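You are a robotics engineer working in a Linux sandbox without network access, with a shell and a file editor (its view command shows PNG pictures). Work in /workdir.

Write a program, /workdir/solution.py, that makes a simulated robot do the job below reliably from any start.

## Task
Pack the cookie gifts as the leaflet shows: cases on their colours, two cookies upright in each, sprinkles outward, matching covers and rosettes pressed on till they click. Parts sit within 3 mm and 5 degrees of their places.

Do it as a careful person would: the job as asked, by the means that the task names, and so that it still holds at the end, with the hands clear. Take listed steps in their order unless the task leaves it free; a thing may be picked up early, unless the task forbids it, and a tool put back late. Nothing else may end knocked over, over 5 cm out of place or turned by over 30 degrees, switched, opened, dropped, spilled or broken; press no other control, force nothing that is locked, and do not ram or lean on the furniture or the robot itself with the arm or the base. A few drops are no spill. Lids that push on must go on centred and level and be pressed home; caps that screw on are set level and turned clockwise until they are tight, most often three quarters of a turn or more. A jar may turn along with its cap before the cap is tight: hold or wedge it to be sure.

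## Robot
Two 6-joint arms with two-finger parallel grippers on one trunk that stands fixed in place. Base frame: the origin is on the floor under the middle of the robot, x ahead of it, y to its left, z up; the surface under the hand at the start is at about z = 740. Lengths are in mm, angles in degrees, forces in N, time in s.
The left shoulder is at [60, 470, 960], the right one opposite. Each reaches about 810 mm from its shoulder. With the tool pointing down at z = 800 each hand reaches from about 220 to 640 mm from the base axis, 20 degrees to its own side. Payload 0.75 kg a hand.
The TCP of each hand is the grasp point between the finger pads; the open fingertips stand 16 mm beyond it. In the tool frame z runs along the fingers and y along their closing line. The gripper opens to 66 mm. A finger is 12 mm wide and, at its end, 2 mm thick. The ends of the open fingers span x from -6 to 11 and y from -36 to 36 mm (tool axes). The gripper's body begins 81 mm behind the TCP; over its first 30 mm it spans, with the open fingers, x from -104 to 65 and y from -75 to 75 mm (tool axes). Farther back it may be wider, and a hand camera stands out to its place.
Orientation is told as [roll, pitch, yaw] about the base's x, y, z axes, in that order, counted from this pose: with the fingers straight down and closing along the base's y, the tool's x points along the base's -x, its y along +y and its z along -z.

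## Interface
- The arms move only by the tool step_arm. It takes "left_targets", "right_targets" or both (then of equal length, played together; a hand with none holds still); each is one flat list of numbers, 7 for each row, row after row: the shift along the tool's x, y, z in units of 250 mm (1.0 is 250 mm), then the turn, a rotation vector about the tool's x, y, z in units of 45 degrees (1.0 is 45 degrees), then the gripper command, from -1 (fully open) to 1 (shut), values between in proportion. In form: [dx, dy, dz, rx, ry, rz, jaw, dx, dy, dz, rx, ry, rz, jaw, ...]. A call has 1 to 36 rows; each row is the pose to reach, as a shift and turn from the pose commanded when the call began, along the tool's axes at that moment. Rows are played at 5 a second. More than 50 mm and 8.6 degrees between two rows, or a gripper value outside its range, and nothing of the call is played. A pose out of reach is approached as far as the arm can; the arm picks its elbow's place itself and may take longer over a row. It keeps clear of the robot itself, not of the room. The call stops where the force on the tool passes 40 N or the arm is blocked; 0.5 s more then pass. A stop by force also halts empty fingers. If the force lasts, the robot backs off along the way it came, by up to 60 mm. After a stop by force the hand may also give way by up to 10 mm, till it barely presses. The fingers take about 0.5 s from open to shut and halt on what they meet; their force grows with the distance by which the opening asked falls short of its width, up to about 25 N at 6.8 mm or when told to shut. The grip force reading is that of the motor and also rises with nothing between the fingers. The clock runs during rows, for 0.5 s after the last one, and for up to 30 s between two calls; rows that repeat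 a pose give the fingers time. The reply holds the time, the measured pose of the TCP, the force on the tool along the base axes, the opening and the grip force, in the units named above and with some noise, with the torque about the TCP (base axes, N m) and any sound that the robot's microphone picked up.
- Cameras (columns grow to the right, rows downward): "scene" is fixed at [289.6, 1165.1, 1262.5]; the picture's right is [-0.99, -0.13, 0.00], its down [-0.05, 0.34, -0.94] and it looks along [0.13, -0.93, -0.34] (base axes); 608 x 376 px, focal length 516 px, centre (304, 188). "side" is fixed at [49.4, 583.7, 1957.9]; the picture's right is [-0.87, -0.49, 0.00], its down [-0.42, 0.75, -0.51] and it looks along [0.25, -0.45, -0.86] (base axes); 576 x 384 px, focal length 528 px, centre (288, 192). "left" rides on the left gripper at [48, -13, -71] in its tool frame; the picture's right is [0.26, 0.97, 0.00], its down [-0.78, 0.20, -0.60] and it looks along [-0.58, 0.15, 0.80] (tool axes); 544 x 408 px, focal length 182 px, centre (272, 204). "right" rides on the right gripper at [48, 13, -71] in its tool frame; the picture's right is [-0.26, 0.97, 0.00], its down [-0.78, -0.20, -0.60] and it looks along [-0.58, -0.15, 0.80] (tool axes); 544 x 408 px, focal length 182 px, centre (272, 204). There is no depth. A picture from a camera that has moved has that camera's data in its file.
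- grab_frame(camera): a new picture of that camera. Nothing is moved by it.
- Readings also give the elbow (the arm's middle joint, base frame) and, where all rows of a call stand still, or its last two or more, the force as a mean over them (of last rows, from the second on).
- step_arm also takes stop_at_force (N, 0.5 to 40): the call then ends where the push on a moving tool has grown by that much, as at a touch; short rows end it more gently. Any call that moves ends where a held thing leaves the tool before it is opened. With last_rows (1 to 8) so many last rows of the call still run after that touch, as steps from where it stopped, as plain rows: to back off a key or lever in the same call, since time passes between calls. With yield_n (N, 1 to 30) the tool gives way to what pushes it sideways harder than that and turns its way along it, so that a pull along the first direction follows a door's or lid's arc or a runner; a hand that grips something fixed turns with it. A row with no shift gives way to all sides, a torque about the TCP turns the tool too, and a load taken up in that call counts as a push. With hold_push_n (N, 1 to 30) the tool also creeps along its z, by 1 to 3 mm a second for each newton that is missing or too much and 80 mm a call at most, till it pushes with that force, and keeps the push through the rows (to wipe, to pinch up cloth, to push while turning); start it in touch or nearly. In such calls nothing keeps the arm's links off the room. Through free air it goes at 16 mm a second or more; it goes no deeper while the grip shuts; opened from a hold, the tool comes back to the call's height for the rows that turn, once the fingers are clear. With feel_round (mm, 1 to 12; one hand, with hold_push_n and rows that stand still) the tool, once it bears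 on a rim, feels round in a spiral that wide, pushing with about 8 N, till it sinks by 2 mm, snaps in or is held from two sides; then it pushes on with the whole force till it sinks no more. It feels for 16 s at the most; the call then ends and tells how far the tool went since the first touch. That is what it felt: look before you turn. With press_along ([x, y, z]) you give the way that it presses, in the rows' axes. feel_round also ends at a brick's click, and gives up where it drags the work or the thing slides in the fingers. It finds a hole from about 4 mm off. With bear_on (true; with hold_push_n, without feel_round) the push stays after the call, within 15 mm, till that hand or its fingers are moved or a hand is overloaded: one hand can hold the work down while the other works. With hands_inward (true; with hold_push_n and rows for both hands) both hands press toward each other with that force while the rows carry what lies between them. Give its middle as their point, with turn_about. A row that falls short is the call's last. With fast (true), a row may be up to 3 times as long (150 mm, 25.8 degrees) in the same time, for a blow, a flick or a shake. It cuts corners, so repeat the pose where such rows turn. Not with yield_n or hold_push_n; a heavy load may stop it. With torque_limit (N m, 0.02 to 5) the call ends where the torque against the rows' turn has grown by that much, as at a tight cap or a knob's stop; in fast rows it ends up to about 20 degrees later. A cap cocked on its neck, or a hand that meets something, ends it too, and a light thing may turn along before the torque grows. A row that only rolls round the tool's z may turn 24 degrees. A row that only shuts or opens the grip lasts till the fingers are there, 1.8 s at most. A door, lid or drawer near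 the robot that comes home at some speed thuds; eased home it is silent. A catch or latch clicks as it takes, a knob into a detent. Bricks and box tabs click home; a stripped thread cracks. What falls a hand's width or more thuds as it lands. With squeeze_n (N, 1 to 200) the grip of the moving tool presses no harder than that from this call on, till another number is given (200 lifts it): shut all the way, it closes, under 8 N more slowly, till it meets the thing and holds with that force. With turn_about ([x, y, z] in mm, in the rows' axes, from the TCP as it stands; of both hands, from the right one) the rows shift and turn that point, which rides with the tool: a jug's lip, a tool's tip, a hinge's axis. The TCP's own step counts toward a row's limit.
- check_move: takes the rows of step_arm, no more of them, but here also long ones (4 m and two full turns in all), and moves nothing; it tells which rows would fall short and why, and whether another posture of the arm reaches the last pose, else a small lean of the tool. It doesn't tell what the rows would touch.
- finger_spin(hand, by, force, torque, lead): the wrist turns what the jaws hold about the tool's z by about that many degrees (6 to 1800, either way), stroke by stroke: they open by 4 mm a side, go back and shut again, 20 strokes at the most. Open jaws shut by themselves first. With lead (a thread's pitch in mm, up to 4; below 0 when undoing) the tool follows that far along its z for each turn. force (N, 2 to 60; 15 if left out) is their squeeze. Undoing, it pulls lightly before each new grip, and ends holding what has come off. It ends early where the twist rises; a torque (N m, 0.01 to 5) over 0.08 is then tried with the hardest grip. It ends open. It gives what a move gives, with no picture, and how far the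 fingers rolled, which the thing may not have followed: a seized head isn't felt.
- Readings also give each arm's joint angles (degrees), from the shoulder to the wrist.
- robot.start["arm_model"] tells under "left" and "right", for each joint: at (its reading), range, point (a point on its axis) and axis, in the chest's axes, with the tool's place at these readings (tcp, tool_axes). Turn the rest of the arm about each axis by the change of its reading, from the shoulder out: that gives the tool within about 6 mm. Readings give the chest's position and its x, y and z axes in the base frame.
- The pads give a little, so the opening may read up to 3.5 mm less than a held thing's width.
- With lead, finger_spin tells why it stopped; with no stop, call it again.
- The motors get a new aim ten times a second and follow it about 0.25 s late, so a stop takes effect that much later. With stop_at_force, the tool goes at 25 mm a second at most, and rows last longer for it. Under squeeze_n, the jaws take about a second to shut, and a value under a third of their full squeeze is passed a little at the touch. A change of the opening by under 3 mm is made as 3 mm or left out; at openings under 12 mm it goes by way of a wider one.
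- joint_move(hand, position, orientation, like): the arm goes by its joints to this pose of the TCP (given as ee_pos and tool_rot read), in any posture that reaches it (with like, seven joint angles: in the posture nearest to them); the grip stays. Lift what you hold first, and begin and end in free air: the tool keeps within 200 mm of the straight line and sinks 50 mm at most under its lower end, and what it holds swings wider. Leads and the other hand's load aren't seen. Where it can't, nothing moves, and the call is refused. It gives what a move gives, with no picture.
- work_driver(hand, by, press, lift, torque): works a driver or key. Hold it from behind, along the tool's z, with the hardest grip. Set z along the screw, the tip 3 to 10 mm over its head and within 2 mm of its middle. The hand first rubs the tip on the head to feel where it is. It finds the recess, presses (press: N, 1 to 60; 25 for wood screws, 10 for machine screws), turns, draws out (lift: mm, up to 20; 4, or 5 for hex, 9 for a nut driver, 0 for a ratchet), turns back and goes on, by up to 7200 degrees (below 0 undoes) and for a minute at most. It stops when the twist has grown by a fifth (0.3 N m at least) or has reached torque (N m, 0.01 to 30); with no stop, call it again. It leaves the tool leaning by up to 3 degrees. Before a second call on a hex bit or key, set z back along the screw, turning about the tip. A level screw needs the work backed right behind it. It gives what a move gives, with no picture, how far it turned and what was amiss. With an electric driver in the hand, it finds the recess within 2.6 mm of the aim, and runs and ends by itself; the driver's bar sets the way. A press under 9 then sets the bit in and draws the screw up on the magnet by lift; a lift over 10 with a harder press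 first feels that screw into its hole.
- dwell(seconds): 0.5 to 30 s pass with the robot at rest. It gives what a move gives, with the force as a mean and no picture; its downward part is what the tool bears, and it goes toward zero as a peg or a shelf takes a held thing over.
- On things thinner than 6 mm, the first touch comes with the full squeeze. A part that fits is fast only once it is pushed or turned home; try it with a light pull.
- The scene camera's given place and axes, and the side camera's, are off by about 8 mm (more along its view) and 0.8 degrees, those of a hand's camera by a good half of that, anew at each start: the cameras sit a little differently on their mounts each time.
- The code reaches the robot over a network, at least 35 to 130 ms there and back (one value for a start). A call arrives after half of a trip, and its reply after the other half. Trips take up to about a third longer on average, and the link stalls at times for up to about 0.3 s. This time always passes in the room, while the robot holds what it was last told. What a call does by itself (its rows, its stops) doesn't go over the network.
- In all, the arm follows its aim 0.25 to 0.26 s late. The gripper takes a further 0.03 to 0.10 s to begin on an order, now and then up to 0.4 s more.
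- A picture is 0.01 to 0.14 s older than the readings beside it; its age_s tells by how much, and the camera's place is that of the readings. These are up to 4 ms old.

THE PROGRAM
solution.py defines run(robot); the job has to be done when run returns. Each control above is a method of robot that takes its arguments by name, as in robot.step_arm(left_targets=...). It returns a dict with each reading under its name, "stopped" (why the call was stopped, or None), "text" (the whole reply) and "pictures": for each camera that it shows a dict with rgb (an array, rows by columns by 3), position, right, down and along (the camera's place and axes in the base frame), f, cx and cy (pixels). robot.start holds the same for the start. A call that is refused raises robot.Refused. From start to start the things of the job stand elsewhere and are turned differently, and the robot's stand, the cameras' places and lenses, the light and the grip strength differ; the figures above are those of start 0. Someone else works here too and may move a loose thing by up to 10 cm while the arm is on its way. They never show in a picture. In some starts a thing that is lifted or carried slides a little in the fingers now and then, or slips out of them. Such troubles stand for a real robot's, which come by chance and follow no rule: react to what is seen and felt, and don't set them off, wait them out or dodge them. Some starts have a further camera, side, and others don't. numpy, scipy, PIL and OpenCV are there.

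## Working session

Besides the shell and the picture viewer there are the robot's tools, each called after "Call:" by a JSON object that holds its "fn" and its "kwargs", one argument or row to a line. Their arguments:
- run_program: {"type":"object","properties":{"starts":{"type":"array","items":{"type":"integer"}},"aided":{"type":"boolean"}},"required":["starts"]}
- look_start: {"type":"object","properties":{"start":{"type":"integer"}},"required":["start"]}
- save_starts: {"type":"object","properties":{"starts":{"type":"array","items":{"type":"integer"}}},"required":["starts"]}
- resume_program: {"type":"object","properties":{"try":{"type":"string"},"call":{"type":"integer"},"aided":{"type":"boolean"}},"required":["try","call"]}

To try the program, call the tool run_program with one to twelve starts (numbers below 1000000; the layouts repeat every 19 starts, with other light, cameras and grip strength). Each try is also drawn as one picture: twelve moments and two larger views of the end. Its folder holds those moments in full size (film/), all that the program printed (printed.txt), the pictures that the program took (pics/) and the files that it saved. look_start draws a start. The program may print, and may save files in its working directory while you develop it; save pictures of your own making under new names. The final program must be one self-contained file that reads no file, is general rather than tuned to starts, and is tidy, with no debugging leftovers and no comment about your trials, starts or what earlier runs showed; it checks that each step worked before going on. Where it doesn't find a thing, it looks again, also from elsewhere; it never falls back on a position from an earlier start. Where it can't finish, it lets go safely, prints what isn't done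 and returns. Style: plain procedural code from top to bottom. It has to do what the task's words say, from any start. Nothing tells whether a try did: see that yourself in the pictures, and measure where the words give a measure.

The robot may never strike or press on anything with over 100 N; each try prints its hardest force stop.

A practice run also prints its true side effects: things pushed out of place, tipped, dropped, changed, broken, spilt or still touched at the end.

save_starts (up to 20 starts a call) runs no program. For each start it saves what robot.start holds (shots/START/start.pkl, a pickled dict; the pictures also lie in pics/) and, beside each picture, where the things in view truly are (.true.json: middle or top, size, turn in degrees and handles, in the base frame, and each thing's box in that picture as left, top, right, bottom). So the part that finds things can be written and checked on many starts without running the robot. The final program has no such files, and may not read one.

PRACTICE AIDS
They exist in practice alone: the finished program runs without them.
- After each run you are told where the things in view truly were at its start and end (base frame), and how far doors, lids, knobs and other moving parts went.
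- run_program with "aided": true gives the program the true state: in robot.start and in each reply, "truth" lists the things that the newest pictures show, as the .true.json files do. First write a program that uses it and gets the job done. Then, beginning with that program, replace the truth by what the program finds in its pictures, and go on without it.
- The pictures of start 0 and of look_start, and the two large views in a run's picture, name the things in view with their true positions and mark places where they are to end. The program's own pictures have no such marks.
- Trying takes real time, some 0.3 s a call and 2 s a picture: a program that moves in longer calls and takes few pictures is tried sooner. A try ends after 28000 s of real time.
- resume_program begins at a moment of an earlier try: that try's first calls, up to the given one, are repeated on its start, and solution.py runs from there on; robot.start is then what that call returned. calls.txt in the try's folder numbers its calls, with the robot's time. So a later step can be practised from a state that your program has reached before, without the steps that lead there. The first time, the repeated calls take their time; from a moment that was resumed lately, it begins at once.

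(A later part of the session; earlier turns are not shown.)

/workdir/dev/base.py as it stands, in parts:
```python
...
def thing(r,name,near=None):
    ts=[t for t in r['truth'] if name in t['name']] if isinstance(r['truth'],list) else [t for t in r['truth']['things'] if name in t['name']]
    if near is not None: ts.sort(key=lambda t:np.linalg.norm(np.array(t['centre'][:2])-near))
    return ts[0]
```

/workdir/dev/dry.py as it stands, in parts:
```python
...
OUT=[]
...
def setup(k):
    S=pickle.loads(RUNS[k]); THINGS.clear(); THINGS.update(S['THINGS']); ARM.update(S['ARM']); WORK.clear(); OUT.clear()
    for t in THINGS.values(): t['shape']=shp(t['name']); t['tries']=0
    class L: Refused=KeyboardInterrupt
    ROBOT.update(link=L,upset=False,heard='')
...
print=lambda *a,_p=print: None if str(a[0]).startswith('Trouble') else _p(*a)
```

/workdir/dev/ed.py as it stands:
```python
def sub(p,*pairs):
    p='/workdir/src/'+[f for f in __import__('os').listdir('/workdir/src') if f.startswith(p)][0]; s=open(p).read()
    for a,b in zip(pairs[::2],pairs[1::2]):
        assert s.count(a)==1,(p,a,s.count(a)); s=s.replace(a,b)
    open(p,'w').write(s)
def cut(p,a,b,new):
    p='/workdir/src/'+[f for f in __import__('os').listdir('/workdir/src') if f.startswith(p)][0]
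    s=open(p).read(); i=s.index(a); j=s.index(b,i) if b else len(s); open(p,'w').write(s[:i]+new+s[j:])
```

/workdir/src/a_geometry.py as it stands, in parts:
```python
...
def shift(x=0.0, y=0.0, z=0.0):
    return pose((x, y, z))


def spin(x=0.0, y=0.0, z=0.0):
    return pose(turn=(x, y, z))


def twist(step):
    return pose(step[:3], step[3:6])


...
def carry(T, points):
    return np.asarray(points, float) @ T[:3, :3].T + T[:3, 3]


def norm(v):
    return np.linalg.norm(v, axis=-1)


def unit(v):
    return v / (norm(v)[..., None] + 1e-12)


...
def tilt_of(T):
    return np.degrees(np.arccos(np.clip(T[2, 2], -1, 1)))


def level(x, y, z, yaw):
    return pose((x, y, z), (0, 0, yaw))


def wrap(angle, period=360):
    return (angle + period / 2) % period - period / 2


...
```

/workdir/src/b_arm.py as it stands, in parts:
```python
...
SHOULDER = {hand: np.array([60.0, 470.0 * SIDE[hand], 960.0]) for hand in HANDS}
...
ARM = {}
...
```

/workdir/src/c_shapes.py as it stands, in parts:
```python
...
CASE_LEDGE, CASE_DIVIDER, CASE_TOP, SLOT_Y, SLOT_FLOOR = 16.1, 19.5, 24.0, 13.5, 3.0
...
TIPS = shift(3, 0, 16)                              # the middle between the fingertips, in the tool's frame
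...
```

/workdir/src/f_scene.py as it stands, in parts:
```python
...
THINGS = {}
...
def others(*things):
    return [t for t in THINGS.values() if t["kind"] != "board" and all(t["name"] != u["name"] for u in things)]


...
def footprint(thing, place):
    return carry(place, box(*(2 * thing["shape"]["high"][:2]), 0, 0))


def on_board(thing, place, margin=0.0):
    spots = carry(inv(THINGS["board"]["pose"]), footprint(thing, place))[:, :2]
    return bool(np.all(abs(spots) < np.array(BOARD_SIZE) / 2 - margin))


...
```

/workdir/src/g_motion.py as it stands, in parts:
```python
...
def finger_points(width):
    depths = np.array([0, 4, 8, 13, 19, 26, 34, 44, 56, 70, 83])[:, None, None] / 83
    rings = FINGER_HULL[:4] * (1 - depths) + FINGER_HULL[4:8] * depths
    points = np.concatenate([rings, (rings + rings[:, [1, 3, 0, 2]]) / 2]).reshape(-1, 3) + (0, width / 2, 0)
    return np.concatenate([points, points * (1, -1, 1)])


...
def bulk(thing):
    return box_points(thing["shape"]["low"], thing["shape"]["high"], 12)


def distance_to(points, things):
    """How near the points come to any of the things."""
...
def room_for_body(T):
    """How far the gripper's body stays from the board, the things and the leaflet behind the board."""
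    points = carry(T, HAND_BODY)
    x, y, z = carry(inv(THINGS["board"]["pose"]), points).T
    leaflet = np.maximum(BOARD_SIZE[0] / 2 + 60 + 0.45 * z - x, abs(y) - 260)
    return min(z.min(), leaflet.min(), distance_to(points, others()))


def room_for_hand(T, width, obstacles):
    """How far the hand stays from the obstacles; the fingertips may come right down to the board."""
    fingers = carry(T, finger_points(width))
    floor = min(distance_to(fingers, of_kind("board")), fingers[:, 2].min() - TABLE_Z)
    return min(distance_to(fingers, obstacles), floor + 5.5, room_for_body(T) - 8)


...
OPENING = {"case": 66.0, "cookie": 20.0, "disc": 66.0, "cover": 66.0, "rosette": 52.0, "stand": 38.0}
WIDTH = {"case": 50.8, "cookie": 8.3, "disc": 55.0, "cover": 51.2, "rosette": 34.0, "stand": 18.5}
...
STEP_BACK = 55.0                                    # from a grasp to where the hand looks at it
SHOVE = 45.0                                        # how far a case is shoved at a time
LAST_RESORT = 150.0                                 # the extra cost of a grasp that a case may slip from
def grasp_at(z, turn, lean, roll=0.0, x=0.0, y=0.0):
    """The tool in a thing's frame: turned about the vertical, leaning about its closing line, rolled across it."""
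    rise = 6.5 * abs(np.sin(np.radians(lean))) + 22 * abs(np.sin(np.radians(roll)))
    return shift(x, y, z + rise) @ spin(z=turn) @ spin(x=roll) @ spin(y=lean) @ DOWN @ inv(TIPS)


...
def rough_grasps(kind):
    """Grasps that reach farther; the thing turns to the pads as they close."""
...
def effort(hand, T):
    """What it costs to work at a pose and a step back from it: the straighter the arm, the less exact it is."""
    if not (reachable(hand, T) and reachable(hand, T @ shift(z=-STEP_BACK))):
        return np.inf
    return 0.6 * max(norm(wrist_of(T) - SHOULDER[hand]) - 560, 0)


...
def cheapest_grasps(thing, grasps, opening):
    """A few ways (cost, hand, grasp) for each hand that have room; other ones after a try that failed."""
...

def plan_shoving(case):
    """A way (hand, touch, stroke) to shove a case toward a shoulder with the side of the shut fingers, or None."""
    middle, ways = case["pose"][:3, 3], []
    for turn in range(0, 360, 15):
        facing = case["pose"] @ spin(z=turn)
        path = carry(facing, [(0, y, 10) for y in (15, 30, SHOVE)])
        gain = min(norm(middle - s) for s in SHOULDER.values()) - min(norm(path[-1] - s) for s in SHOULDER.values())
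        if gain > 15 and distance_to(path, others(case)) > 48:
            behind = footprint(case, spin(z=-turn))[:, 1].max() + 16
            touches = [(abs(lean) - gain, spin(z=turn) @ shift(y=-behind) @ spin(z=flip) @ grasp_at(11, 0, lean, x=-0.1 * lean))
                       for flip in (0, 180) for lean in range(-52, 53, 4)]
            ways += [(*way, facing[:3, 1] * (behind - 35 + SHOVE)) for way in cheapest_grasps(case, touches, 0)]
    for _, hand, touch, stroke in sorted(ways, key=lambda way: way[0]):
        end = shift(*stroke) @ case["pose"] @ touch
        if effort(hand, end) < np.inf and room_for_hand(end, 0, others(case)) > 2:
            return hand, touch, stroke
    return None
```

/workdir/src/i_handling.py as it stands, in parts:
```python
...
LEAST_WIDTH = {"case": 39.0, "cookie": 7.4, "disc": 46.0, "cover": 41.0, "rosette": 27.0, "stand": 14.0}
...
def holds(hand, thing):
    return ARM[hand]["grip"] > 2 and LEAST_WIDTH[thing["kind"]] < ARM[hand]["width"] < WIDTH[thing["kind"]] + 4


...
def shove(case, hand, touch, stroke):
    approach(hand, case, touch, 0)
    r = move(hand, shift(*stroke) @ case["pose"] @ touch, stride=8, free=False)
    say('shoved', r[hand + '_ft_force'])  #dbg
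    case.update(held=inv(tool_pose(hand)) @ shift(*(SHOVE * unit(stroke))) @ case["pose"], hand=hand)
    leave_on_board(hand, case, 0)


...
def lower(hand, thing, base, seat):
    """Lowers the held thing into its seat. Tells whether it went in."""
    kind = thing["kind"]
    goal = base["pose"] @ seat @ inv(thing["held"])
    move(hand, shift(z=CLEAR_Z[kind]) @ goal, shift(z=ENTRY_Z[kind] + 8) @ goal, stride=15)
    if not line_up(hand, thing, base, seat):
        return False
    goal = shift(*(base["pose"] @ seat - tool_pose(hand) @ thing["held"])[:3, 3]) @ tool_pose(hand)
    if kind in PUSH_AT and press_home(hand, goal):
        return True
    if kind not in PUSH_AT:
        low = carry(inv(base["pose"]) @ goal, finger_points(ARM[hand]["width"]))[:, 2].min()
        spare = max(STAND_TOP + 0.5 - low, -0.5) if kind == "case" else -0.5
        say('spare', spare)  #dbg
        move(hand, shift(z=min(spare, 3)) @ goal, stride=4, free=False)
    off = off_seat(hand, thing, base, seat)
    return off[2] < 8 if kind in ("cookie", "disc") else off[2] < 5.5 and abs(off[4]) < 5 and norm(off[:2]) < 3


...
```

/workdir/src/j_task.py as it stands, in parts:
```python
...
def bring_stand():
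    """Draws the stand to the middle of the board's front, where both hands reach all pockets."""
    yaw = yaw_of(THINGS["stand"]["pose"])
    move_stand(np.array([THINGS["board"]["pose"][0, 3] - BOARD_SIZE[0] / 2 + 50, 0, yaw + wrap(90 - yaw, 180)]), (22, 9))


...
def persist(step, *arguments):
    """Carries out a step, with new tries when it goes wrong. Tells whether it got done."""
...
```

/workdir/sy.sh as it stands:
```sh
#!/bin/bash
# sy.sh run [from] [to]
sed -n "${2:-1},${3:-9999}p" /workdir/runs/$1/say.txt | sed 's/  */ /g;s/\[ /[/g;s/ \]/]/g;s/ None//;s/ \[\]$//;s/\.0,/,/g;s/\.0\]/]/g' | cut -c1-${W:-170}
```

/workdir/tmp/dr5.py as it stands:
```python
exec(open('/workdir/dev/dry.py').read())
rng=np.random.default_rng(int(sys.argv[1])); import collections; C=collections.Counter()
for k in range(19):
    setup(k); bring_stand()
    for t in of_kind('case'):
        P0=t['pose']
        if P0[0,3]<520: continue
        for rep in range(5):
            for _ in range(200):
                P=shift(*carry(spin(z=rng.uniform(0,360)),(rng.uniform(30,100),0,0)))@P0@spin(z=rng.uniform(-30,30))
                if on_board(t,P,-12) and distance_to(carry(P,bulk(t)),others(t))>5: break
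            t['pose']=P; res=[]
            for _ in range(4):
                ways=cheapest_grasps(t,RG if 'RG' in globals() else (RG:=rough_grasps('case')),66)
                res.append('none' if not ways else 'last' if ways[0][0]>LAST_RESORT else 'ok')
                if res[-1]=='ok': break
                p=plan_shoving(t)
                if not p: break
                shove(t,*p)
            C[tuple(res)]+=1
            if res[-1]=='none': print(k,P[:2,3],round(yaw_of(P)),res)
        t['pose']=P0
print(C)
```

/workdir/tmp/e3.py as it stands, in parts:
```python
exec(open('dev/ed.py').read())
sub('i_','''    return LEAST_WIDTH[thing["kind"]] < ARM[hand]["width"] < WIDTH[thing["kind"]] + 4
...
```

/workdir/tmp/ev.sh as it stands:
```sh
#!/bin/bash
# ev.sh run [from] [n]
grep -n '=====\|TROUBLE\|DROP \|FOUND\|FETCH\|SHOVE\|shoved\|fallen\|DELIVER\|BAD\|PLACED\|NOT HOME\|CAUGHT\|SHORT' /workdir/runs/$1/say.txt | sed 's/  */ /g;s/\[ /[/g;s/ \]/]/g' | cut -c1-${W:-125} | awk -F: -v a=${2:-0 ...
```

```bash
cd /workdir && for r in 3 29 5 34 0; do echo "--- $r"; W=118 tmp/ev.sh 029_start$r 0 400 | grep -v 'PLACED\|DELIVER\|=====\|n 0 BAD' | uniq -f2 | head -32; done
```

```text
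--- 3
17:[29] FETCH teal case left cost 5 lean 0 [389.95 272.63] 111
22:[43] DROP teal case [328. 157. 779.] w 0.0
23:[43] TROUBLE the held thing left the tool 
25:[54] fallen flat 1.68 any 0.00 tilt 0 [329. 155. 781.]
27:[54] FOUND teal case case [328. 158. 761.] tilt 0 true off [-6.6 -2.3 -1.1] 0
29:[54] FETCH teal case left cost 11 lean 6 [389.95 272.63] 111
98:[140] FETCH red case left cost 69 lean 48 [525.15 -47.28] -91
105:[155] DROP red case [526. -47. 746.] w 49.3
106:[155] TROUBLE the held thing left the tool 
307:[371] FETCH pink cover right cost 16 lean 0 [420.39 -447.35] 85
322:[403] DROP pink cover [323. -60. 831.] thud w 0.0
323:[403] TROUBLE the held thing left the tool thud
325:[414] fallen flat 0.59 any 0.87 tilt 57 [294. 38. 782.]
326:[414] fit pink cover [96.1 33.8 -50. 41.2 41.5 -25.2] share 0.16 col 0.71 n 261 BAD
327:[442] fit pink cover [536.4 -299.6 -96.9 0.5 1.6 56.6] share 0.12 col 0.62 n 502 BAD
328:[470] fit pink cover [-243.9 -349.7 -90.2 9.2 1.9 1.9] share 0.17 col 0.58 n 307 BAD
329:[470] TROUBLE the pink cover is not to be found thud
330:[470] TROUBLE there is no cover for the pink gift thud
362:[503] FETCH red cover right cost 53 lean 30 [525.36 -407.28] 63
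405:[572] DROP rosette 1 [353. -90. 863.] thud w 0.0
406:[572] TROUBLE the held thing left the tool thud
408:[582] fallen flat 0.63 any 0.58 tilt 6 [356. -92. 825.]
409:[582] fit rosette 1 [-92.6 -75. -121.4 0.3 -0.7 -9.6] share 0.19 col 0.44 n 79 BAD
410:[610] fit rosette 1 [-5.6 -1.1 -0.3 -0. 0. 16.4] share 0.21 col 0.39 n 257 BAD
411:[638] fit rosette 1 [-5.6 1.5 -0.7 -0. 0. 10.2] share 0.17 col 0.45 n 149 BAD
412:[638] TROUBLE the rosette 1 is not to be found thud
424:[662] fit teal case [0. 0.1 0. 0. 0. 0.] share 0.15 col 0.80 n 40 BAD
450:[689] FETCH rosette 2 left cost 36 lean 36 [524.97 252.72] -17
463:[719] DROP rosette 2 [524. 254. 777.] w 0.0
464:[719] TROUBLE the held thing left the tool 
466:[731] fallen flat 1.58 any 0.00 tilt 0 [525. 254. 779.]
468:[731] FOUND rosette 2 rosette [521. 257. 754.] tilt 0 true off [-6.3 -3.5 0.5] 0
--- 29
17:[30] FETCH pink case right cost 5 lean 0 [343.92 -227.2] -79
96:[130] FETCH red case right cost 58 lean 42 [523.17 -26.54] 68
101:[145] DROP red case [605. -33. 779.] w 0.0
102:[145] TROUBLE the held thing left the tool 
104:[156] fallen flat 1.81 any 0.00 tilt 0 [604. -34. 781.]
106:[156] FOUND red case case [603. -33. 761.] tilt 0 true off [-1.8 -2.2 -0.8] 0
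107:[156] FETCH red case right cost 58 lean 42 [523.17 -26.54] 68
108:[159] fit red case [11.7 -3.5 -0.1 -0. 0. 59.7] share 0.20 col 0.43 n 208 BAD
110:[159] TROUBLE the red case has moved 
111:[161] FETCH red case left cost 76 lean 43 [522.95 33.46] -21
112:[165] fit red case [9.6 5. -1.2 0. 0. -1.4] share 0.23 col 0.33 n 190 BAD
114:[165] TROUBLE the red case has moved 
115:[167] FETCH red case left cost 51 lean 36 [522.88 53.46] -22
183:[251] DROP cookie 3 [462. 222. 784.] w 7.8
184:[251] TROUBLE the held thing left the tool 
187:[262] fallen flat 0.59 any 1.05 tilt 6 [528. 211. 767.]
188:[262] fit cookie 3 [-46.4 9.6 68.8 -7.7 82.9 -8.2] share 0.54 col 0.51 n 235 BAD
189:[289] fit cookie 3 [-71.1 62.3 253.1 -32.2 77.7 -36.9] share 0.33 col 0.71 n 896 BAD
190:[317] fit cookie 3 [-73.7 434.9 261. 24.8 75.8 24.] share 0.33 col 0.69 n 663 BAD
191:[317] TROUBLE the cookie 3 is not to be found 
295:[432] fit teal case [0.1 -0. 0. 0. 0. 0.] share 0.49 col 0.41 n 234 BAD
300:[438] fit teal case [0. 0. 0. 0. -0. -0.] share 0.47 col 0.46 n 241 BAD
305:[440] fit teal case [-0. 0.1 0. -0. 0. 0.] share 0.53 col 0.34 n 204 BAD
312:[443] TROUBLE there is no cookie for the red gift 
331:[465] fit pink case [-0.1 -0. 0. 0. -0. -0.] share 0.54 col 0.50 n 26 BAD
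346:[485] DROP teal cover [311. -61. 847.] thud w 0.0
347:[485] TROUBLE the held thing left the tool thud
349:[494] fallen flat 0.58 any 0.91 tilt 55 [283. 55. 779.]
350:[494] fit teal cover [-114.7 45.7 -53.7 -58.7 -19.7 -54.6] share 0.20 col 0.71 n 226 BAD
351:[522] fit teal cover [299.7 262.3 -163.7 -10.3 7.3 -64.3] share 0.10 col 0.53 n 793 BAD
352:[550] fit teal cover [296. 265.9 -161.3 -7.5 7.2 -69.1] share 0.13 col 0.52 n 729 BAD
353:[550] TROUBLE the teal cover is not to be found thud
--- 5
17:[30] FETCH teal case right cost 11 lean 6 [339.06 -236.54] 8
35:[63] FETCH pink case right cost 64 lean 30 [518.27 -55.75] 18
40:[76] DROP pink case [578. -54. 780.] w 0.0
41:[76] TROUBLE the held thing left the tool 
43:[88] fallen flat 1.76 any 0.00 tilt 0 [579. -53. 784.]
45:[88] FOUND pink case case [578. -55. 761.] tilt 0 true off [1.8 -5.3 -1.2] 0
46:[88] FETCH pink case right cost 61 lean 30 [518.27 -55.75] 18
105:[164] DROP red case [347. 223. 777.] w 0.0
106:[164] TROUBLE the held thing left the tool 
108:[175] fallen flat 1.75 any 1.06 tilt 14 [356. 99. 770.]
110:[175] FOUND red case case [346. 224. 760.] tilt 0 true off [2.6 -3.5 -0.3] 0
141:[213] DROP cookie 6 [457. 215. 783.] w 7.9
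142:[213] TROUBLE the held thing left the tool 
145:[224] fallen flat 0.82 any 1.22 tilt 41 [521. 209. 780.]
147:[224] FOUND cookie 6 disc [523. 211. 783.] tilt 41 true off [7.7 -0.8 -3.3] 90
149:[233] fallen flat 0.84 any 1.13 tilt 59 [531. 214. 787.]
151:[233] FOUND cookie 6 disc [535. 213. 789.] tilt 59 true off [-3.8 -2.6 -9.] 90
152:[233] TROUBLE there is no way to fetch the cookie 6 
263:[348] TROUBLE the cookie 4 is out of reach 
279:[350] FETCH pink cover right cost 22 lean 6 [444.84 -416.08] 0
315:[410] DROP rosette 1 [481. 315. 776.] w 0.0
316:[410] TROUBLE the held thing left the tool 
318:[421] fallen flat 1.60 any 1.47 tilt 49 [604. 338. 764.]
320:[421] FOUND rosette 1 rosette [481. 314. 754.] tilt 0 true off [3.3 -4.1 1.4] 0
--- 34
17:[30] FETCH teal case left cost 5 lean 0 [341.86 222.48] -90
86:[121] FETCH red case right cost 90 lean 48 [523.6 -16.21] -118
109:[160] DROP red case [349. -2. 761.] w 49.6
110:[160] TROUBLE the held thing left the tool 
306:[369] FETCH pink cover right cost 16 lean 0 [451.35 -396.75] 46
335:[416] FETCH teal cover right cost 16 lean 6 [346.35 -397.51] 17
362:[458] FETCH red cover right cost 68 lean 26 [526.06 -356.21] 77
367:[469] TROUBLE the fingers missed the red cover snap
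368:[480] fallen flat 1.88 any 0.00 tilt 11 [663. -361. 749.]
370:[480] FOUND red cover cover [671. -362. 773.] tilt 11 true off [-6.6 -6.3 -2.9] 11
371:[480] FETCH red cover right cost 75 lean 21 [526.06 -356.21] 78
376:[495] TROUBLE the fingers missed the red cover snap
377:[506] fallen flat 1.93 any 0.00 tilt 5 [669. -362. 747.]
379:[506] FOUND red cover cover [673. -363. 773.] tilt 10 true off [-5.6 -5.6 -3.3] 10
380:[506] FETCH red cover right cost 74 lean 27 [526.06 -356.21] 78
385:[517] TROUBLE the fingers missed the red cover snap
386:[528] fallen flat 1.86 any 0.00 tilt 10 [668. -362. 749.]
388:[528] FOUND red cover cover [673. -363. 773.] tilt 10 true off [-5.7 -6.7 -2.9] 10
389:[528] FETCH red cover right cost 72 lean 20 [526.06 -356.21] 79
402:[560] DROP red cover [518. -356. 781.] w 0.0
403:[560] TROUBLE the held thing left the tool 
405:[571] fallen flat 1.85 any 0.00 tilt 0 [520. -356. 784.]
407:[571] FOUND red cover cover [521. -358. 776.] tilt 0 true off [-5.5 -5.5 -2.2] 0
437:[616] fit pink case [0.2 1.1 -2.2 -0. 0. 0.3] share 0.44 col 0.42 n 111 BAD
462:[646] FETCH rosette 3 left cost 24 lean 20 [521.28 303.78] -11
477:[682] DROP rosette 3 [415. 82. 837.] w 0.0
478:[682] TROUBLE the held thing left the tool 
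480:[693] fallen flat 1.68 any 1.69 tilt 6 [421. 74. 748.]
482:[693] FOUND rosette 3 rosette [422. 73. 758.] tilt 0 true off [-2.5 -3.9 -2.8] 0
--- 0
17:[30] FETCH pink case right cost 5 lean 6 [410.52 -384.81] 27
26:[49] FETCH teal case left cost 11 lean 6 [432.45 315.01] -29
27:[53] fit teal case [-5.8 -18.1 -2.4 0. 0. -88.8] share 0.44 col 0.43 n 197 BAD
29:[53] TROUBLE the teal case has moved 
31:[55] FETCH teal case left cost 11 lean 6 [432.45 315.01] -28
32:[58] fit teal case [12.8 -7.3 -2.6 0. 0. 0.4] share 0.22 col 0.22 n 204 BAD
34:[58] TROUBLE the teal case has moved 
36:[60] FETCH teal case left cost 11 lean 0 [432.45 315.01] -28
216:[271] fit pink case [0. -0.1 0.1 0. 0. 0.] share 0.66 col 0.35 n 232 BAD
221:[273] fit pink case [0.2 0.1 0. 0. 0. -0.] share 0.66 col 0.29 n 196 BAD
293:[351] DROP pink cover [588. -390. 778.] w 0.0
294:[351] TROUBLE the held thing left the tool 
296:[362] fallen flat 1.58 any 0.00 tilt 0 [590. -388. 782.]
298:[362] FOUND pink cover cover [587. -389. 775.] tilt 0 true off [5.5 6.6 -1.3] 0
349:[430] DROP red cover [333. -247. 838.] w 0.0
350:[430] TROUBLE the held thing left the tool 
352:[441] fallen flat 1.69 any 0.00 tilt 0 [334. -246. 838.]
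354:[441] FOUND red cover cover [341. -307. 774.] tilt 0 true off [3.8 3.9 0.1] 0
404:[507] DROP rosette 3 [631. 262. 779.] w 0.0
405:[507] TROUBLE the held thing left the tool 
407:[518] fallen flat 1.75 any 0.00 tilt 0 [633. 262. 782.]
409:[518] FOUND rosette 3 rosette [629. 264. 757.] tilt 0 true off [-1.6 7. -1.8] 0
```

```bash
cd /workdir && W=140 ./sy.sh 029_start34 362 400; W=140 ./sy.sh 029_start0 26 38; grep -h 'missed' runs/02[5-8]*/say.txt | head
```

```text
[458] FETCH red cover right cost 68 lean 26 [526.06 -356.21] 77
[461] fit red cover [1.5 0.8 0.1 2.4 -0.8 1.5] share 0.90 col 0.99 n 136 
[463] fit red cover [-0.6 0.6 -0.3 0.6 0.6 -0.3] share 0.74 col 0.99 n 136 
[468] at grasp [-0. -0.42 0.03]
[469] closed 55.4 14.9
[469] TROUBLE the fingers missed the red cover snap
[480] fallen flat 1.88 any 0.00 tilt 11 [663. -361. 749.]
[480] fit red cover [0.6 -2.7 -1.3 -0.6 -0.1 -0.3] share 0.89 col 0.99 n 338 
[480] FOUND red cover cover [671. -362. 773.] tilt 11 true off [-6.6 -6.3 -2.9] 11
[480] FETCH red cover right cost 75 lean 21 [526.06 -356.21] 78
[484] fit red cover [-0.1 -0.2 1.9 -1.8 0.1 0.1] share 0.73 col 0.99 n 94 
[486] fit red cover [-0.3 -3.5 -1.4 -3.9 0.4 -0.2] share 0.91 col 0.99 n 64 
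[494] at grasp [0.28 -0.61 0.41]
[495] closed 55.9 14.8
[495] TROUBLE the fingers missed the red cover snap
[506] fallen flat 1.93 any 0.00 tilt 5 [669. -362. 747.]
[506] fit red cover [-1.1 1.2 0.3 4.8 -0.1 -0.4] share 0.93 col 0.99 n 328 
[506] FOUND red cover cover [673. -363. 773.] tilt 10 true off [-5.6 -5.6 -3.3] 10
[506] FETCH red cover right cost 74 lean 27 [526.06 -356.21] 78
[510] fit red cover [0.7 1. 1.3 0.1 -0.3 0.] share 0.95 col 0.99 n 96 
[512] fit red cover [0.5 0.1 0.2 0.3 -0.3 0.2] share 0.82 col 0.99 n 96 
[516] at grasp [0.85 0.29 1.51]
[517] closed 55.8 14.3
[517] TROUBLE the fingers missed the red cover snap
[528] fallen flat 1.86 any 0.00 tilt 10 [668. -362. 749.]
[528] fit red cover [-0.6 -1.3 -1.9 -0.4 -0.3 1.3] share 0.86 col 0.99 n 366 
[528] FOUND red cover cover [673. -363. 773.] tilt 10 true off [-5.7 -6.7 -2.9] 10
[528] FETCH red cover right cost 72 lean 20 [526.06 -356.21] 79
[532] fit red cover [-0.3 1.1 1.2 0.6 -0.3 0.2] share 0.67 col 0.99 n 136 
[534] fit red cover [0.1 0.1 0.4 0.2 0.6 -0.2] share 0.71 col 0.98 n 136 
[538] at grasp [-0.77 0.26 1.24]
[539] closed 53.7 15.0
[541] held [0.2 -0. -0.4 0. 0.9 0.] share 0.18 col 0.76 n 104 w 53.7
[543] held [0.2 -0. -0.6 0. 0.8 0.1] share 0.18 col 0.72 n 104 w 53.7
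[548] fit red cover [0.5 7.3 2.5 -0. 0. -0.1] share 0.78 col 0.99 n 104 
[548] DELIVER red cover right lean 0 cost 1
[552] fit red cover [-1. -0.3 0.2 0. 0. 0.1] share 0.85 col 0.99 n 104 
[554] fit red cover [-0.1 0.1 0.5 0. 0. -0.1] share 0.94 col 0.99 n 104 
[556] at grasp [-0.01 -0.28 0.1]
[49] FETCH teal case left cost 11 lean 6 [432.45 315.01] -29
[53] fit teal case [-5.8 -18.1 -2.4 0. 0. -88.8] share 0.44 col 0.43 n 197 BAD
[53] fit teal case [4. -27.3 -1.1 0. 0. 1.3] share 0.98 col 0.83 n 183 
[53] TROUBLE the teal case has moved 
[55] ROUTE 11 ['teal case']
[55] FETCH teal case left cost 11 lean 6 [432.45 315.01] -28
[58] fit teal case [12.8 -7.3 -2.6 0. 0. 0.4] share 0.22 col 0.22 n 204 BAD
[58] fit teal case [3.5 -34.2 -0. 0. 0. 0.5] share 0.97 col 0.85 n 172 
[58] TROUBLE the teal case has moved 
[60] ROUTE 11 ['teal case']
[60] FETCH teal case left cost 11 lean 0 [432.45 315.01] -28
[63] fit teal case [-0.5 -0.2 -0.1 0. 0. -0.] share 1.00 col 0.76 n 204 
[65] fit teal case [0.3 0.1 0.5 0. 0. -0.] share 0.97 col 0.69 n 204 
[308] TROUBLE the fingers missed the cookie 6 crash
[320] TROUBLE the fingers missed the cookie 6 crash
[331] TROUBLE the fingers missed the cookie 6 crash
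[236] TROUBLE the fingers missed the cookie 4 crash
[242] TROUBLE the fingers missed the cookie 4 crash
[416] TROUBLE the fingers missed the rosette 2 
[561] TROUBLE the fingers missed the cookie 6 
[591] TROUBLE the fingers missed the cookie 5 
[870] TROUBLE the fingers missed the cookie 5 
[564] TROUBLE the fingers missed the cookie 6 
```

```bash
cd /workdir && cp -r src src_v029 && cat dev/ed.py && cat > tmp/e1.py <<'E'
exec(open('dev/ed.py').read())
s=open('src/g_motion.py').read()
s=s[:s.index('def plan_shoving')]+'''def touches_behind(case, turn):
    """Places for the shut fingers just off the middle of the case's side that faces -y, once turned so."""
    side, touches = footprint(case, spin(z=-turn))[:, 1].min(), []
    for yaw, lean in itertools.product(range(0, 360, 15), range(-52, 53, 4)):
        touch = grasp_at(4, yaw, lean)
        points = carry(touch, finger_points(0))
        points = points[points[:, 2] < CASE_TOP + 4]
        front = points[points[:, 1] > points[:, 1].max() - 1.5].mean(0)
        touches.append((abs(lean) + 0.2 * abs(wrap(yaw, 90)),
                        spin(z=turn) @ shift(-front[0], side - front[1] - SHOVE_GAP) @ touch))
    return touches


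def plan_shoving(case):
    """A way (hand, touch, stroke) to shove a case toward a shoulder, square to one of its sides, or None."""
    ways = []
    for turn in range(0, 360, 90):
        push, stroke = (case["pose"] @ spin(z=turn))[:3, 1], np.zeros(3)
        for length in (20, 40, 60, 80):
            place = shift(*(length * push)) @ case["pose"]
            if distance_to(carry(place, bulk(case)), others(case)) < 12:
                break
            stroke = (length + SHOVE_GAP) * push
        before, after = (min(norm(case["pose"][:3, 3] + step - s) for s in SHOULDER.values()) for step in (0, stroke))
        if after < before - 10:
            ways += [(cost + after, hand, touch, stroke)
                     for cost, hand, touch in cheapest_grasps(case, touches_behind(case, turn), 0)]
    for _, hand, touch, stroke in sorted(ways, key=lambda way: way[0]):
        ends = [shift(*(part * stroke)) @ case["pose"] @ touch for part in (0.5, 1)]
        if all(effort(hand, T) < np.inf and room_for_hand(T, 0, others(case)) > 2 for T in ends):
            return hand, touch, stroke
    return None
'''
open('src/g_motion.py','w').write(s)
sub('g_','SHOVE = 45.0                                        # how far a case is shoved at a time','SHOVE_GAP = 8.0                                     # between the fingers and a case that they are about to shove')
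sub('i_','shift(*(SHOVE * unit(stroke)))','shift(*(stroke - SHOVE_GAP * unit(stroke)))')
sub('i_','''    return ARM[hand]["grip"] > 2 and LEAST_WIDTH[thing["kind"]] < ARM[hand]["width"] < WIDTH[thing["kind"]] + 4''',
'''    kind = thing["kind"]
    return ARM[hand]["grip"] > 2 and LEAST_WIDTH[kind] < ARM[hand]["width"] < 1.12 * WIDTH[kind] + 3''')
E
python tmp/e1.py && sed -i 's/shift(\*(SHOVE\*unit(s)))@level(\*t\[.pose.\]\[:2,3\],BOARD_Z,yaw_of(t\[.pose.\]))/shift(*(s-SHOVE_GAP*unit(s)+np.r_[np.random.normal(0,4,2),0]))@level(*t["pose"][:2,3],BOARD_Z,yaw_of(t["pose"])+np.random.normal(0,12))/' dev/dry.py && grep -n 'def shove' dev/dry.py && cat dev/bundle.py | head -8
cat > tmp/dr6.py <<'E'
exec(open('/workdir/dev/dry.py').read())
setup(6); bring_stand(); t=THINGS['teal case']; t0=time.time(); p=plan_shoving(t); print(time.time()-t0,p[0],180-tilt_of(p[1]),p[2],(p[1]@TIPS)[:3,3],p[1][:3,1]*100,p[1][:3,2]*100)
E
python tmp/dr6.py; (python tmp/dr5.py 1 > tmp/o1.txt &  python tmp/dr5.py 2 > tmp/o2.txt; wait); cat tmp/o1.txt tmp/o2.txt
```

```text
def sub(p,*pairs):
    p='/workdir/src/'+[f for f in __import__('os').listdir('/workdir/src') if f.startswith(p)][0]; s=open(p).read()
    for a,b in zip(pairs[::2],pairs[1::2]):
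        assert s.count(a)==1,(p,a,s.count(a)); s=s.replace(a,b)
    open(p,'w').write(s)
def cut(p,a,b,new):
    p='/workdir/src/'+[f for f in __import__('os').listdir('/workdir/src') if f.startswith(p)][0]
    s=open(p).read(); i=s.index(a); j=s.index(b,i) if b else len(s); open(p,'w').write(s[:i]+new+s[j:])
23:def shove(t,h,touch,s): t.update(pose=shift(*(s-SHOVE_GAP*unit(s)+np.r_[np.random.normal(0,4,2),0]))@level(*t["pose"][:2,3],BOARD_Z,yaw_of(t["pose"])+np.random.normal(0,12)),free=FLAT)
exec(open('/workdir/dev/replay.py').read()); exec(source())
def load(*runs):
    o=[]
    for r in runs:
        VS,OUT=pickle.load(open(f'/workdir/tmp/fits_{r}.pkl','rb'))
        for f in OUT: f['view']=VS[f['n']]; f['run']=r; o.append(f)
    return o
def vw(f): v=f['view']; return dict(v,image=v['image'].astype(np.float32))
0.185286283493042 left 40.0 [32. 82.  0.] [-77. -18.   8.] [ 87. -50.   0.] [-32. -56. -77.]
Counter({('ok',): 50, ('last', 'last'): 2, ('last',): 2, ('last', 'ok'): 1})
3 [608. -76.] -49 ['none']
15 [614.  67.] -107 ['none']
Counter({('ok',): 51, ('none',): 2, ('last',): 2})
```

```bash
cd /workdir && cat > tmp/dr6.py <<'E'
exec(open('/workdir/dev/dry.py').read())
def dbg(case):
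    for turn in range(0,360,90):
        push=(case["pose"] @ spin(z=turn))[:3, 1]
        print(turn,push*100,[round(distance_to(carry(shift(*(l*push))@case['pose'],bulk(case)),others(case))) for l in (20,40,60,80)])
        for c,h,T in cheapest_grasps(case, touches_behind(case, turn), 0)[:3]:
            P=case['pose']@T
            print('    ',round(c),h,round(180-tilt_of(P)),(P@TIPS)[:3,3],[(round(min(effort(h,shift(*(l*push))@P),999)),round(room_for_hand(shift(*(l*push))@P,0,others(case))),round(room_for_body(shift(*(l*push))@P))) for l in (0,28,48,68,88)])
setup(6); bring_stand(); dbg(THINGS['teal case'])
for k,c,x,y,a in((3,'red',608,-76,-49),(15,'red',614,67,-107)):
    setup(k); bring_stand(); t=THINGS[c+' case']; t['pose']=level(x,y,748,a); dbg(t)
E
python tmp/dr6.py
```

```text
0 [-93.  36.   0.] [44, 37, 29, 21]
90 [-36. -93.   0.] [1000, 1000, 1000, 1000]
     35 left 32 [630. 118. 758.] [(0, 3, 11), (3, 7, 15), (6, 9, 17), (9, 11, 22), (12, 11, 25)]
     35 left 28 [625. 119. 757.] [(4, 3, 11), (8, 10, 18), (11, 11, 23), (14, 11, 26), (17, 11, 30)]
     37 left 36 [647. 121. 758.] [(1, 2, 10), (5, 3, 11), (8, 4, 12), (11, 11, 19), (15, 11, 22)]
180 [ 93. -36.   0.] [1000, 1000, 1000, 1000]
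     20 left 20 [558.  88. 757.] [(0, 11, 21), (16, 11, 27), (999, 11, 31), (999, 11, 34), (999, 11, 30)]
     21 left 16 [558.  87. 756.] [(5, 6, 14), (999, 6, 14), (999, 10, 18), (999, 11, 22), (999, 11, 27)]
     23 left 20 [553.  82. 757.] [(0, 11, 21), (14, 11, 24), (999, 11, 31), (999, 11, 30), (999, 11, 28)]
270 [36. 93.  0.] [37, 40, 39, 38]
     54 left 40 [593.  -3. 759.] [(11, 10, 18), (5, 10, 18), (1, 4, 12), (0, 6, 14), (0, 0, 8)]
     54 right 48 [578.  28. 759.] [(3, 4, 12), (999, 4, 12), (999, 4, 12), (999, 4, 12), (999, -1, 7)]
     54 left 40 [584.  -5. 759.] [(8, 7, 15), (3, 7, 15), (0, 7, 15), (0, 6, 14), (0, 4, 12)]
0 [75. 66.  0.] [1000, 1000, 1000, 1000]
     23 right 20 [ 578. -102.  754.] [(3, 9, 54), (20, 9, 54), (999, 9, 38), (999, 9, 31), (999, 8, 16)]
     24 right 24 [ 578. -102.  755.] [(0, 9, 48), (11, 9, 48), (999, 9, 35), (999, 9, 29), (999, 9, 24)]
     25 right 20 [ 576. -100.  754.] [(2, 9, 26), (19, 9, 61), (999, 9, 61), (999, 9, 50), (999, 9, 35)]
90 [-66.  75.   0.] [1000, 1000, 1000, 1000]
     53 right 40 [ 674. -113.  756.] [(10, 10, 18), (7, 10, 18), (6, 9, 18), (5, 9, 18), (5, 9, 22)]
     54 right 40 [ 674. -103.  756.] [(14, 15, 23), (11, 12, 23), (9, 9, 23), (7, 9, 23), (6, 9, 23)]
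     54 right 40 [ 656. -105.  756.] [(11, 13, 23), (7, 9, 23), (5, 9, 23), (3, 9, 23), (1, 9, 23)]
180 [-75. -66.   0.] [1000, 1000, 1000, 1000]
270 [ 66. -75.   0.] [1000, 1000, 1000, 1000]
     43 right 40 [586. -24. 756.] [(0, 9, 23), (0, 9, 23), (0, 9, 23), (0, 9, 23), (1, 9, 23)]
     45 right 36 [585. -25. 756.] [(6, 9, 29), (5, 9, 28), (6, 9, 27), (6, 9, 25), (7, 9, 25)]
     46 right 40 [591.  -7. 756.] [(6, 9, 23), (6, 9, 23), (7, 9, 23), (8, 9, 23), (9, 9, 23)]
0 [ 96. -29.   0.] [1000, 1000, 1000, 1000]
     28 left 28 [577.  78. 755.] [(0, 9, 20), (14, 9, 26), (999, 9, 31), (999, 9, 29), (999, 13, 21)]
     29 left 24 [574.  76. 755.] [(2, 9, 19), (18, 9, 25), (999, 9, 34), (999, 9, 27), (999, 4, 12)]
     29 left 24 [576.  78. 755.] [(5, 9, 26), (999, 9, 31), (999, 9, 34), (999, 9, 29), (999, 14, 22)]
90 [29. 96.  0.] [1000, 1000, 1000, 1000]
     69 right 48 [602.  19. 757.] [(12, 2, 10), (999, 2, 10), (999, 2, 10), (999, 2, 10), (999, 2, 10)]
180 [-96.  29.   0.] [1000, 1000, 49, 43]
270 [-29. -96.   0.] [1000, 1000, 1000, 1000]
     40 left 36 [645. 114. 756.] [(1, 4, 12), (5, 9, 19), (9, 9, 22), (13, 9, 22), (999, 9, 25)]
     41 left 32 [632. 118. 755.] [(3, 5, 13), (7, 7, 15), (10, 9, 22), (14, 9, 25), (17, 9, 25)]
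     43 left 40 [646. 113. 756.] [(0, 4, 12), (0, 2, 10), (3, 9, 19), (7, 7, 15), (11, 9, 23)]
```

```bash
cd /workdir && cat > tmp/e1.py <<'E'
exec(open('dev/ed.py').read())
cut('g_','def plan_shoving',None,'''def awkwardness(case, place):
    """What it would cost to take a case that has come to lie about there."""
    grasps, costs = rough_grasps("case"), []
    for turn in (-8, 8):
        ways = cheapest_grasps(dict(case, pose=place @ spin(z=turn)), grasps, OPENING["case"])
        costs.append(ways[0][0] if ways else 2 * LAST_RESORT)
    return np.mean(costs) + 0.5 * min(norm(place[:3, 3] - shoulder) for shoulder in SHOULDER.values())


def plan_shoving(case):
    """A way (hand, touch, stroke) to shove a case, square to one of its sides, to a better place; or None."""
    best, plan = awkwardness(case, case["pose"]) - 10, None
    for turn in range(0, 360, 90):
        push = (case["pose"] @ spin(z=turn))[:3, 1]
        ways = cheapest_grasps(case, touches_behind(case, turn), 0)
        for length in (25, 50, 75, 100):
            place, stroke = shift(*(length * push)) @ case["pose"], (length + SHOVE_GAP) * push
            ends = [shift(*stroke) @ case["pose"] @ touch for _, _, touch in ways]
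            ways = [way for way, T in zip(ways, ends)
                    if effort(way[1], T) < np.inf and room_for_hand(T, 0, others(case)) > 2]
            if not ways or not on_board(case, place, -10) or distance_to(carry(place, bulk(case)), others(case)) < 12:
                break
            cost = awkwardness(case, place)
            if cost < best:
                best, plan = cost, (*ways[0][1:], stroke)
    return plan
''')
E
python tmp/e1.py; cat > tmp/dr6.py <<'E'
exec(open('/workdir/dev/dry.py').read())
import collections
for rep in range(8):
    setup(6); bring_stand(); t=THINGS['teal case']; t['pose']=t['pose']@twist(np.random.normal(0,1,6)*(2,2,0,0,0,1)); OUT.clear(); t0=time.time()
    ok=persist(pack,'teal',0); print(ok,round(time.time()-t0),OUT)
E
python tmp/dr6.py | cut -c1-330; (python tmp/dr5.py 1 > tmp/o1.txt &  python tmp/dr5.py 2 > tmp/o2.txt; wait); cat tmp/o1.txt tmp/o2.txt
```

```text
True 3 ['SHOVE teal case [596.  74.] left lean 28 [-30. -77.   0.]', 'FETCH teal case right cost 51 lean 36 [527. -24.] 66']
True 3 ['SHOVE teal case [593.  77.] left lean 24 [-20. -55.   0.]', 'FETCH teal case right cost 71 lean 42 [512.  -4.] 75']
True 4 ['SHOVE teal case [594.  74.] left lean 28 [-31. -77.   0.]', 'FETCH teal case right cost 49 lean 36 [512.  -4.] 65']
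True 3 ['SHOVE teal case [593.  74.] left lean 24 [-21. -54.   0.]', 'FETCH teal case right cost 73 lean 48 [511.  36.] 97']
True 3 ['SHOVE teal case [599.  76.] left lean 28 [-31. -77.   0.]', 'FETCH teal case right cost 61 lean 42 [512.  -4.] 72']
True 3 ['SHOVE teal case [594.  74.] left lean 24 [-19. -55.   0.]', 'FETCH teal case right cost 76 lean 42 [497.  -4.] 80']
True 3 ['SHOVE teal case [596.  79.] left lean 32 [-30. -77.   0.]', 'FETCH teal case right cost 57 lean 42 [512.  -4.] 70']
True 3 ['SHOVE teal case [596.  73.] left lean 32 [ -38. -101.    0.]']
Counter({('ok',): 50, ('last', 'ok'): 3, ('last', 'last', 'ok'): 1, ('last',): 1})
Counter({('ok',): 51, ('none', 'ok'): 2, ('last', 'ok'): 2})
```

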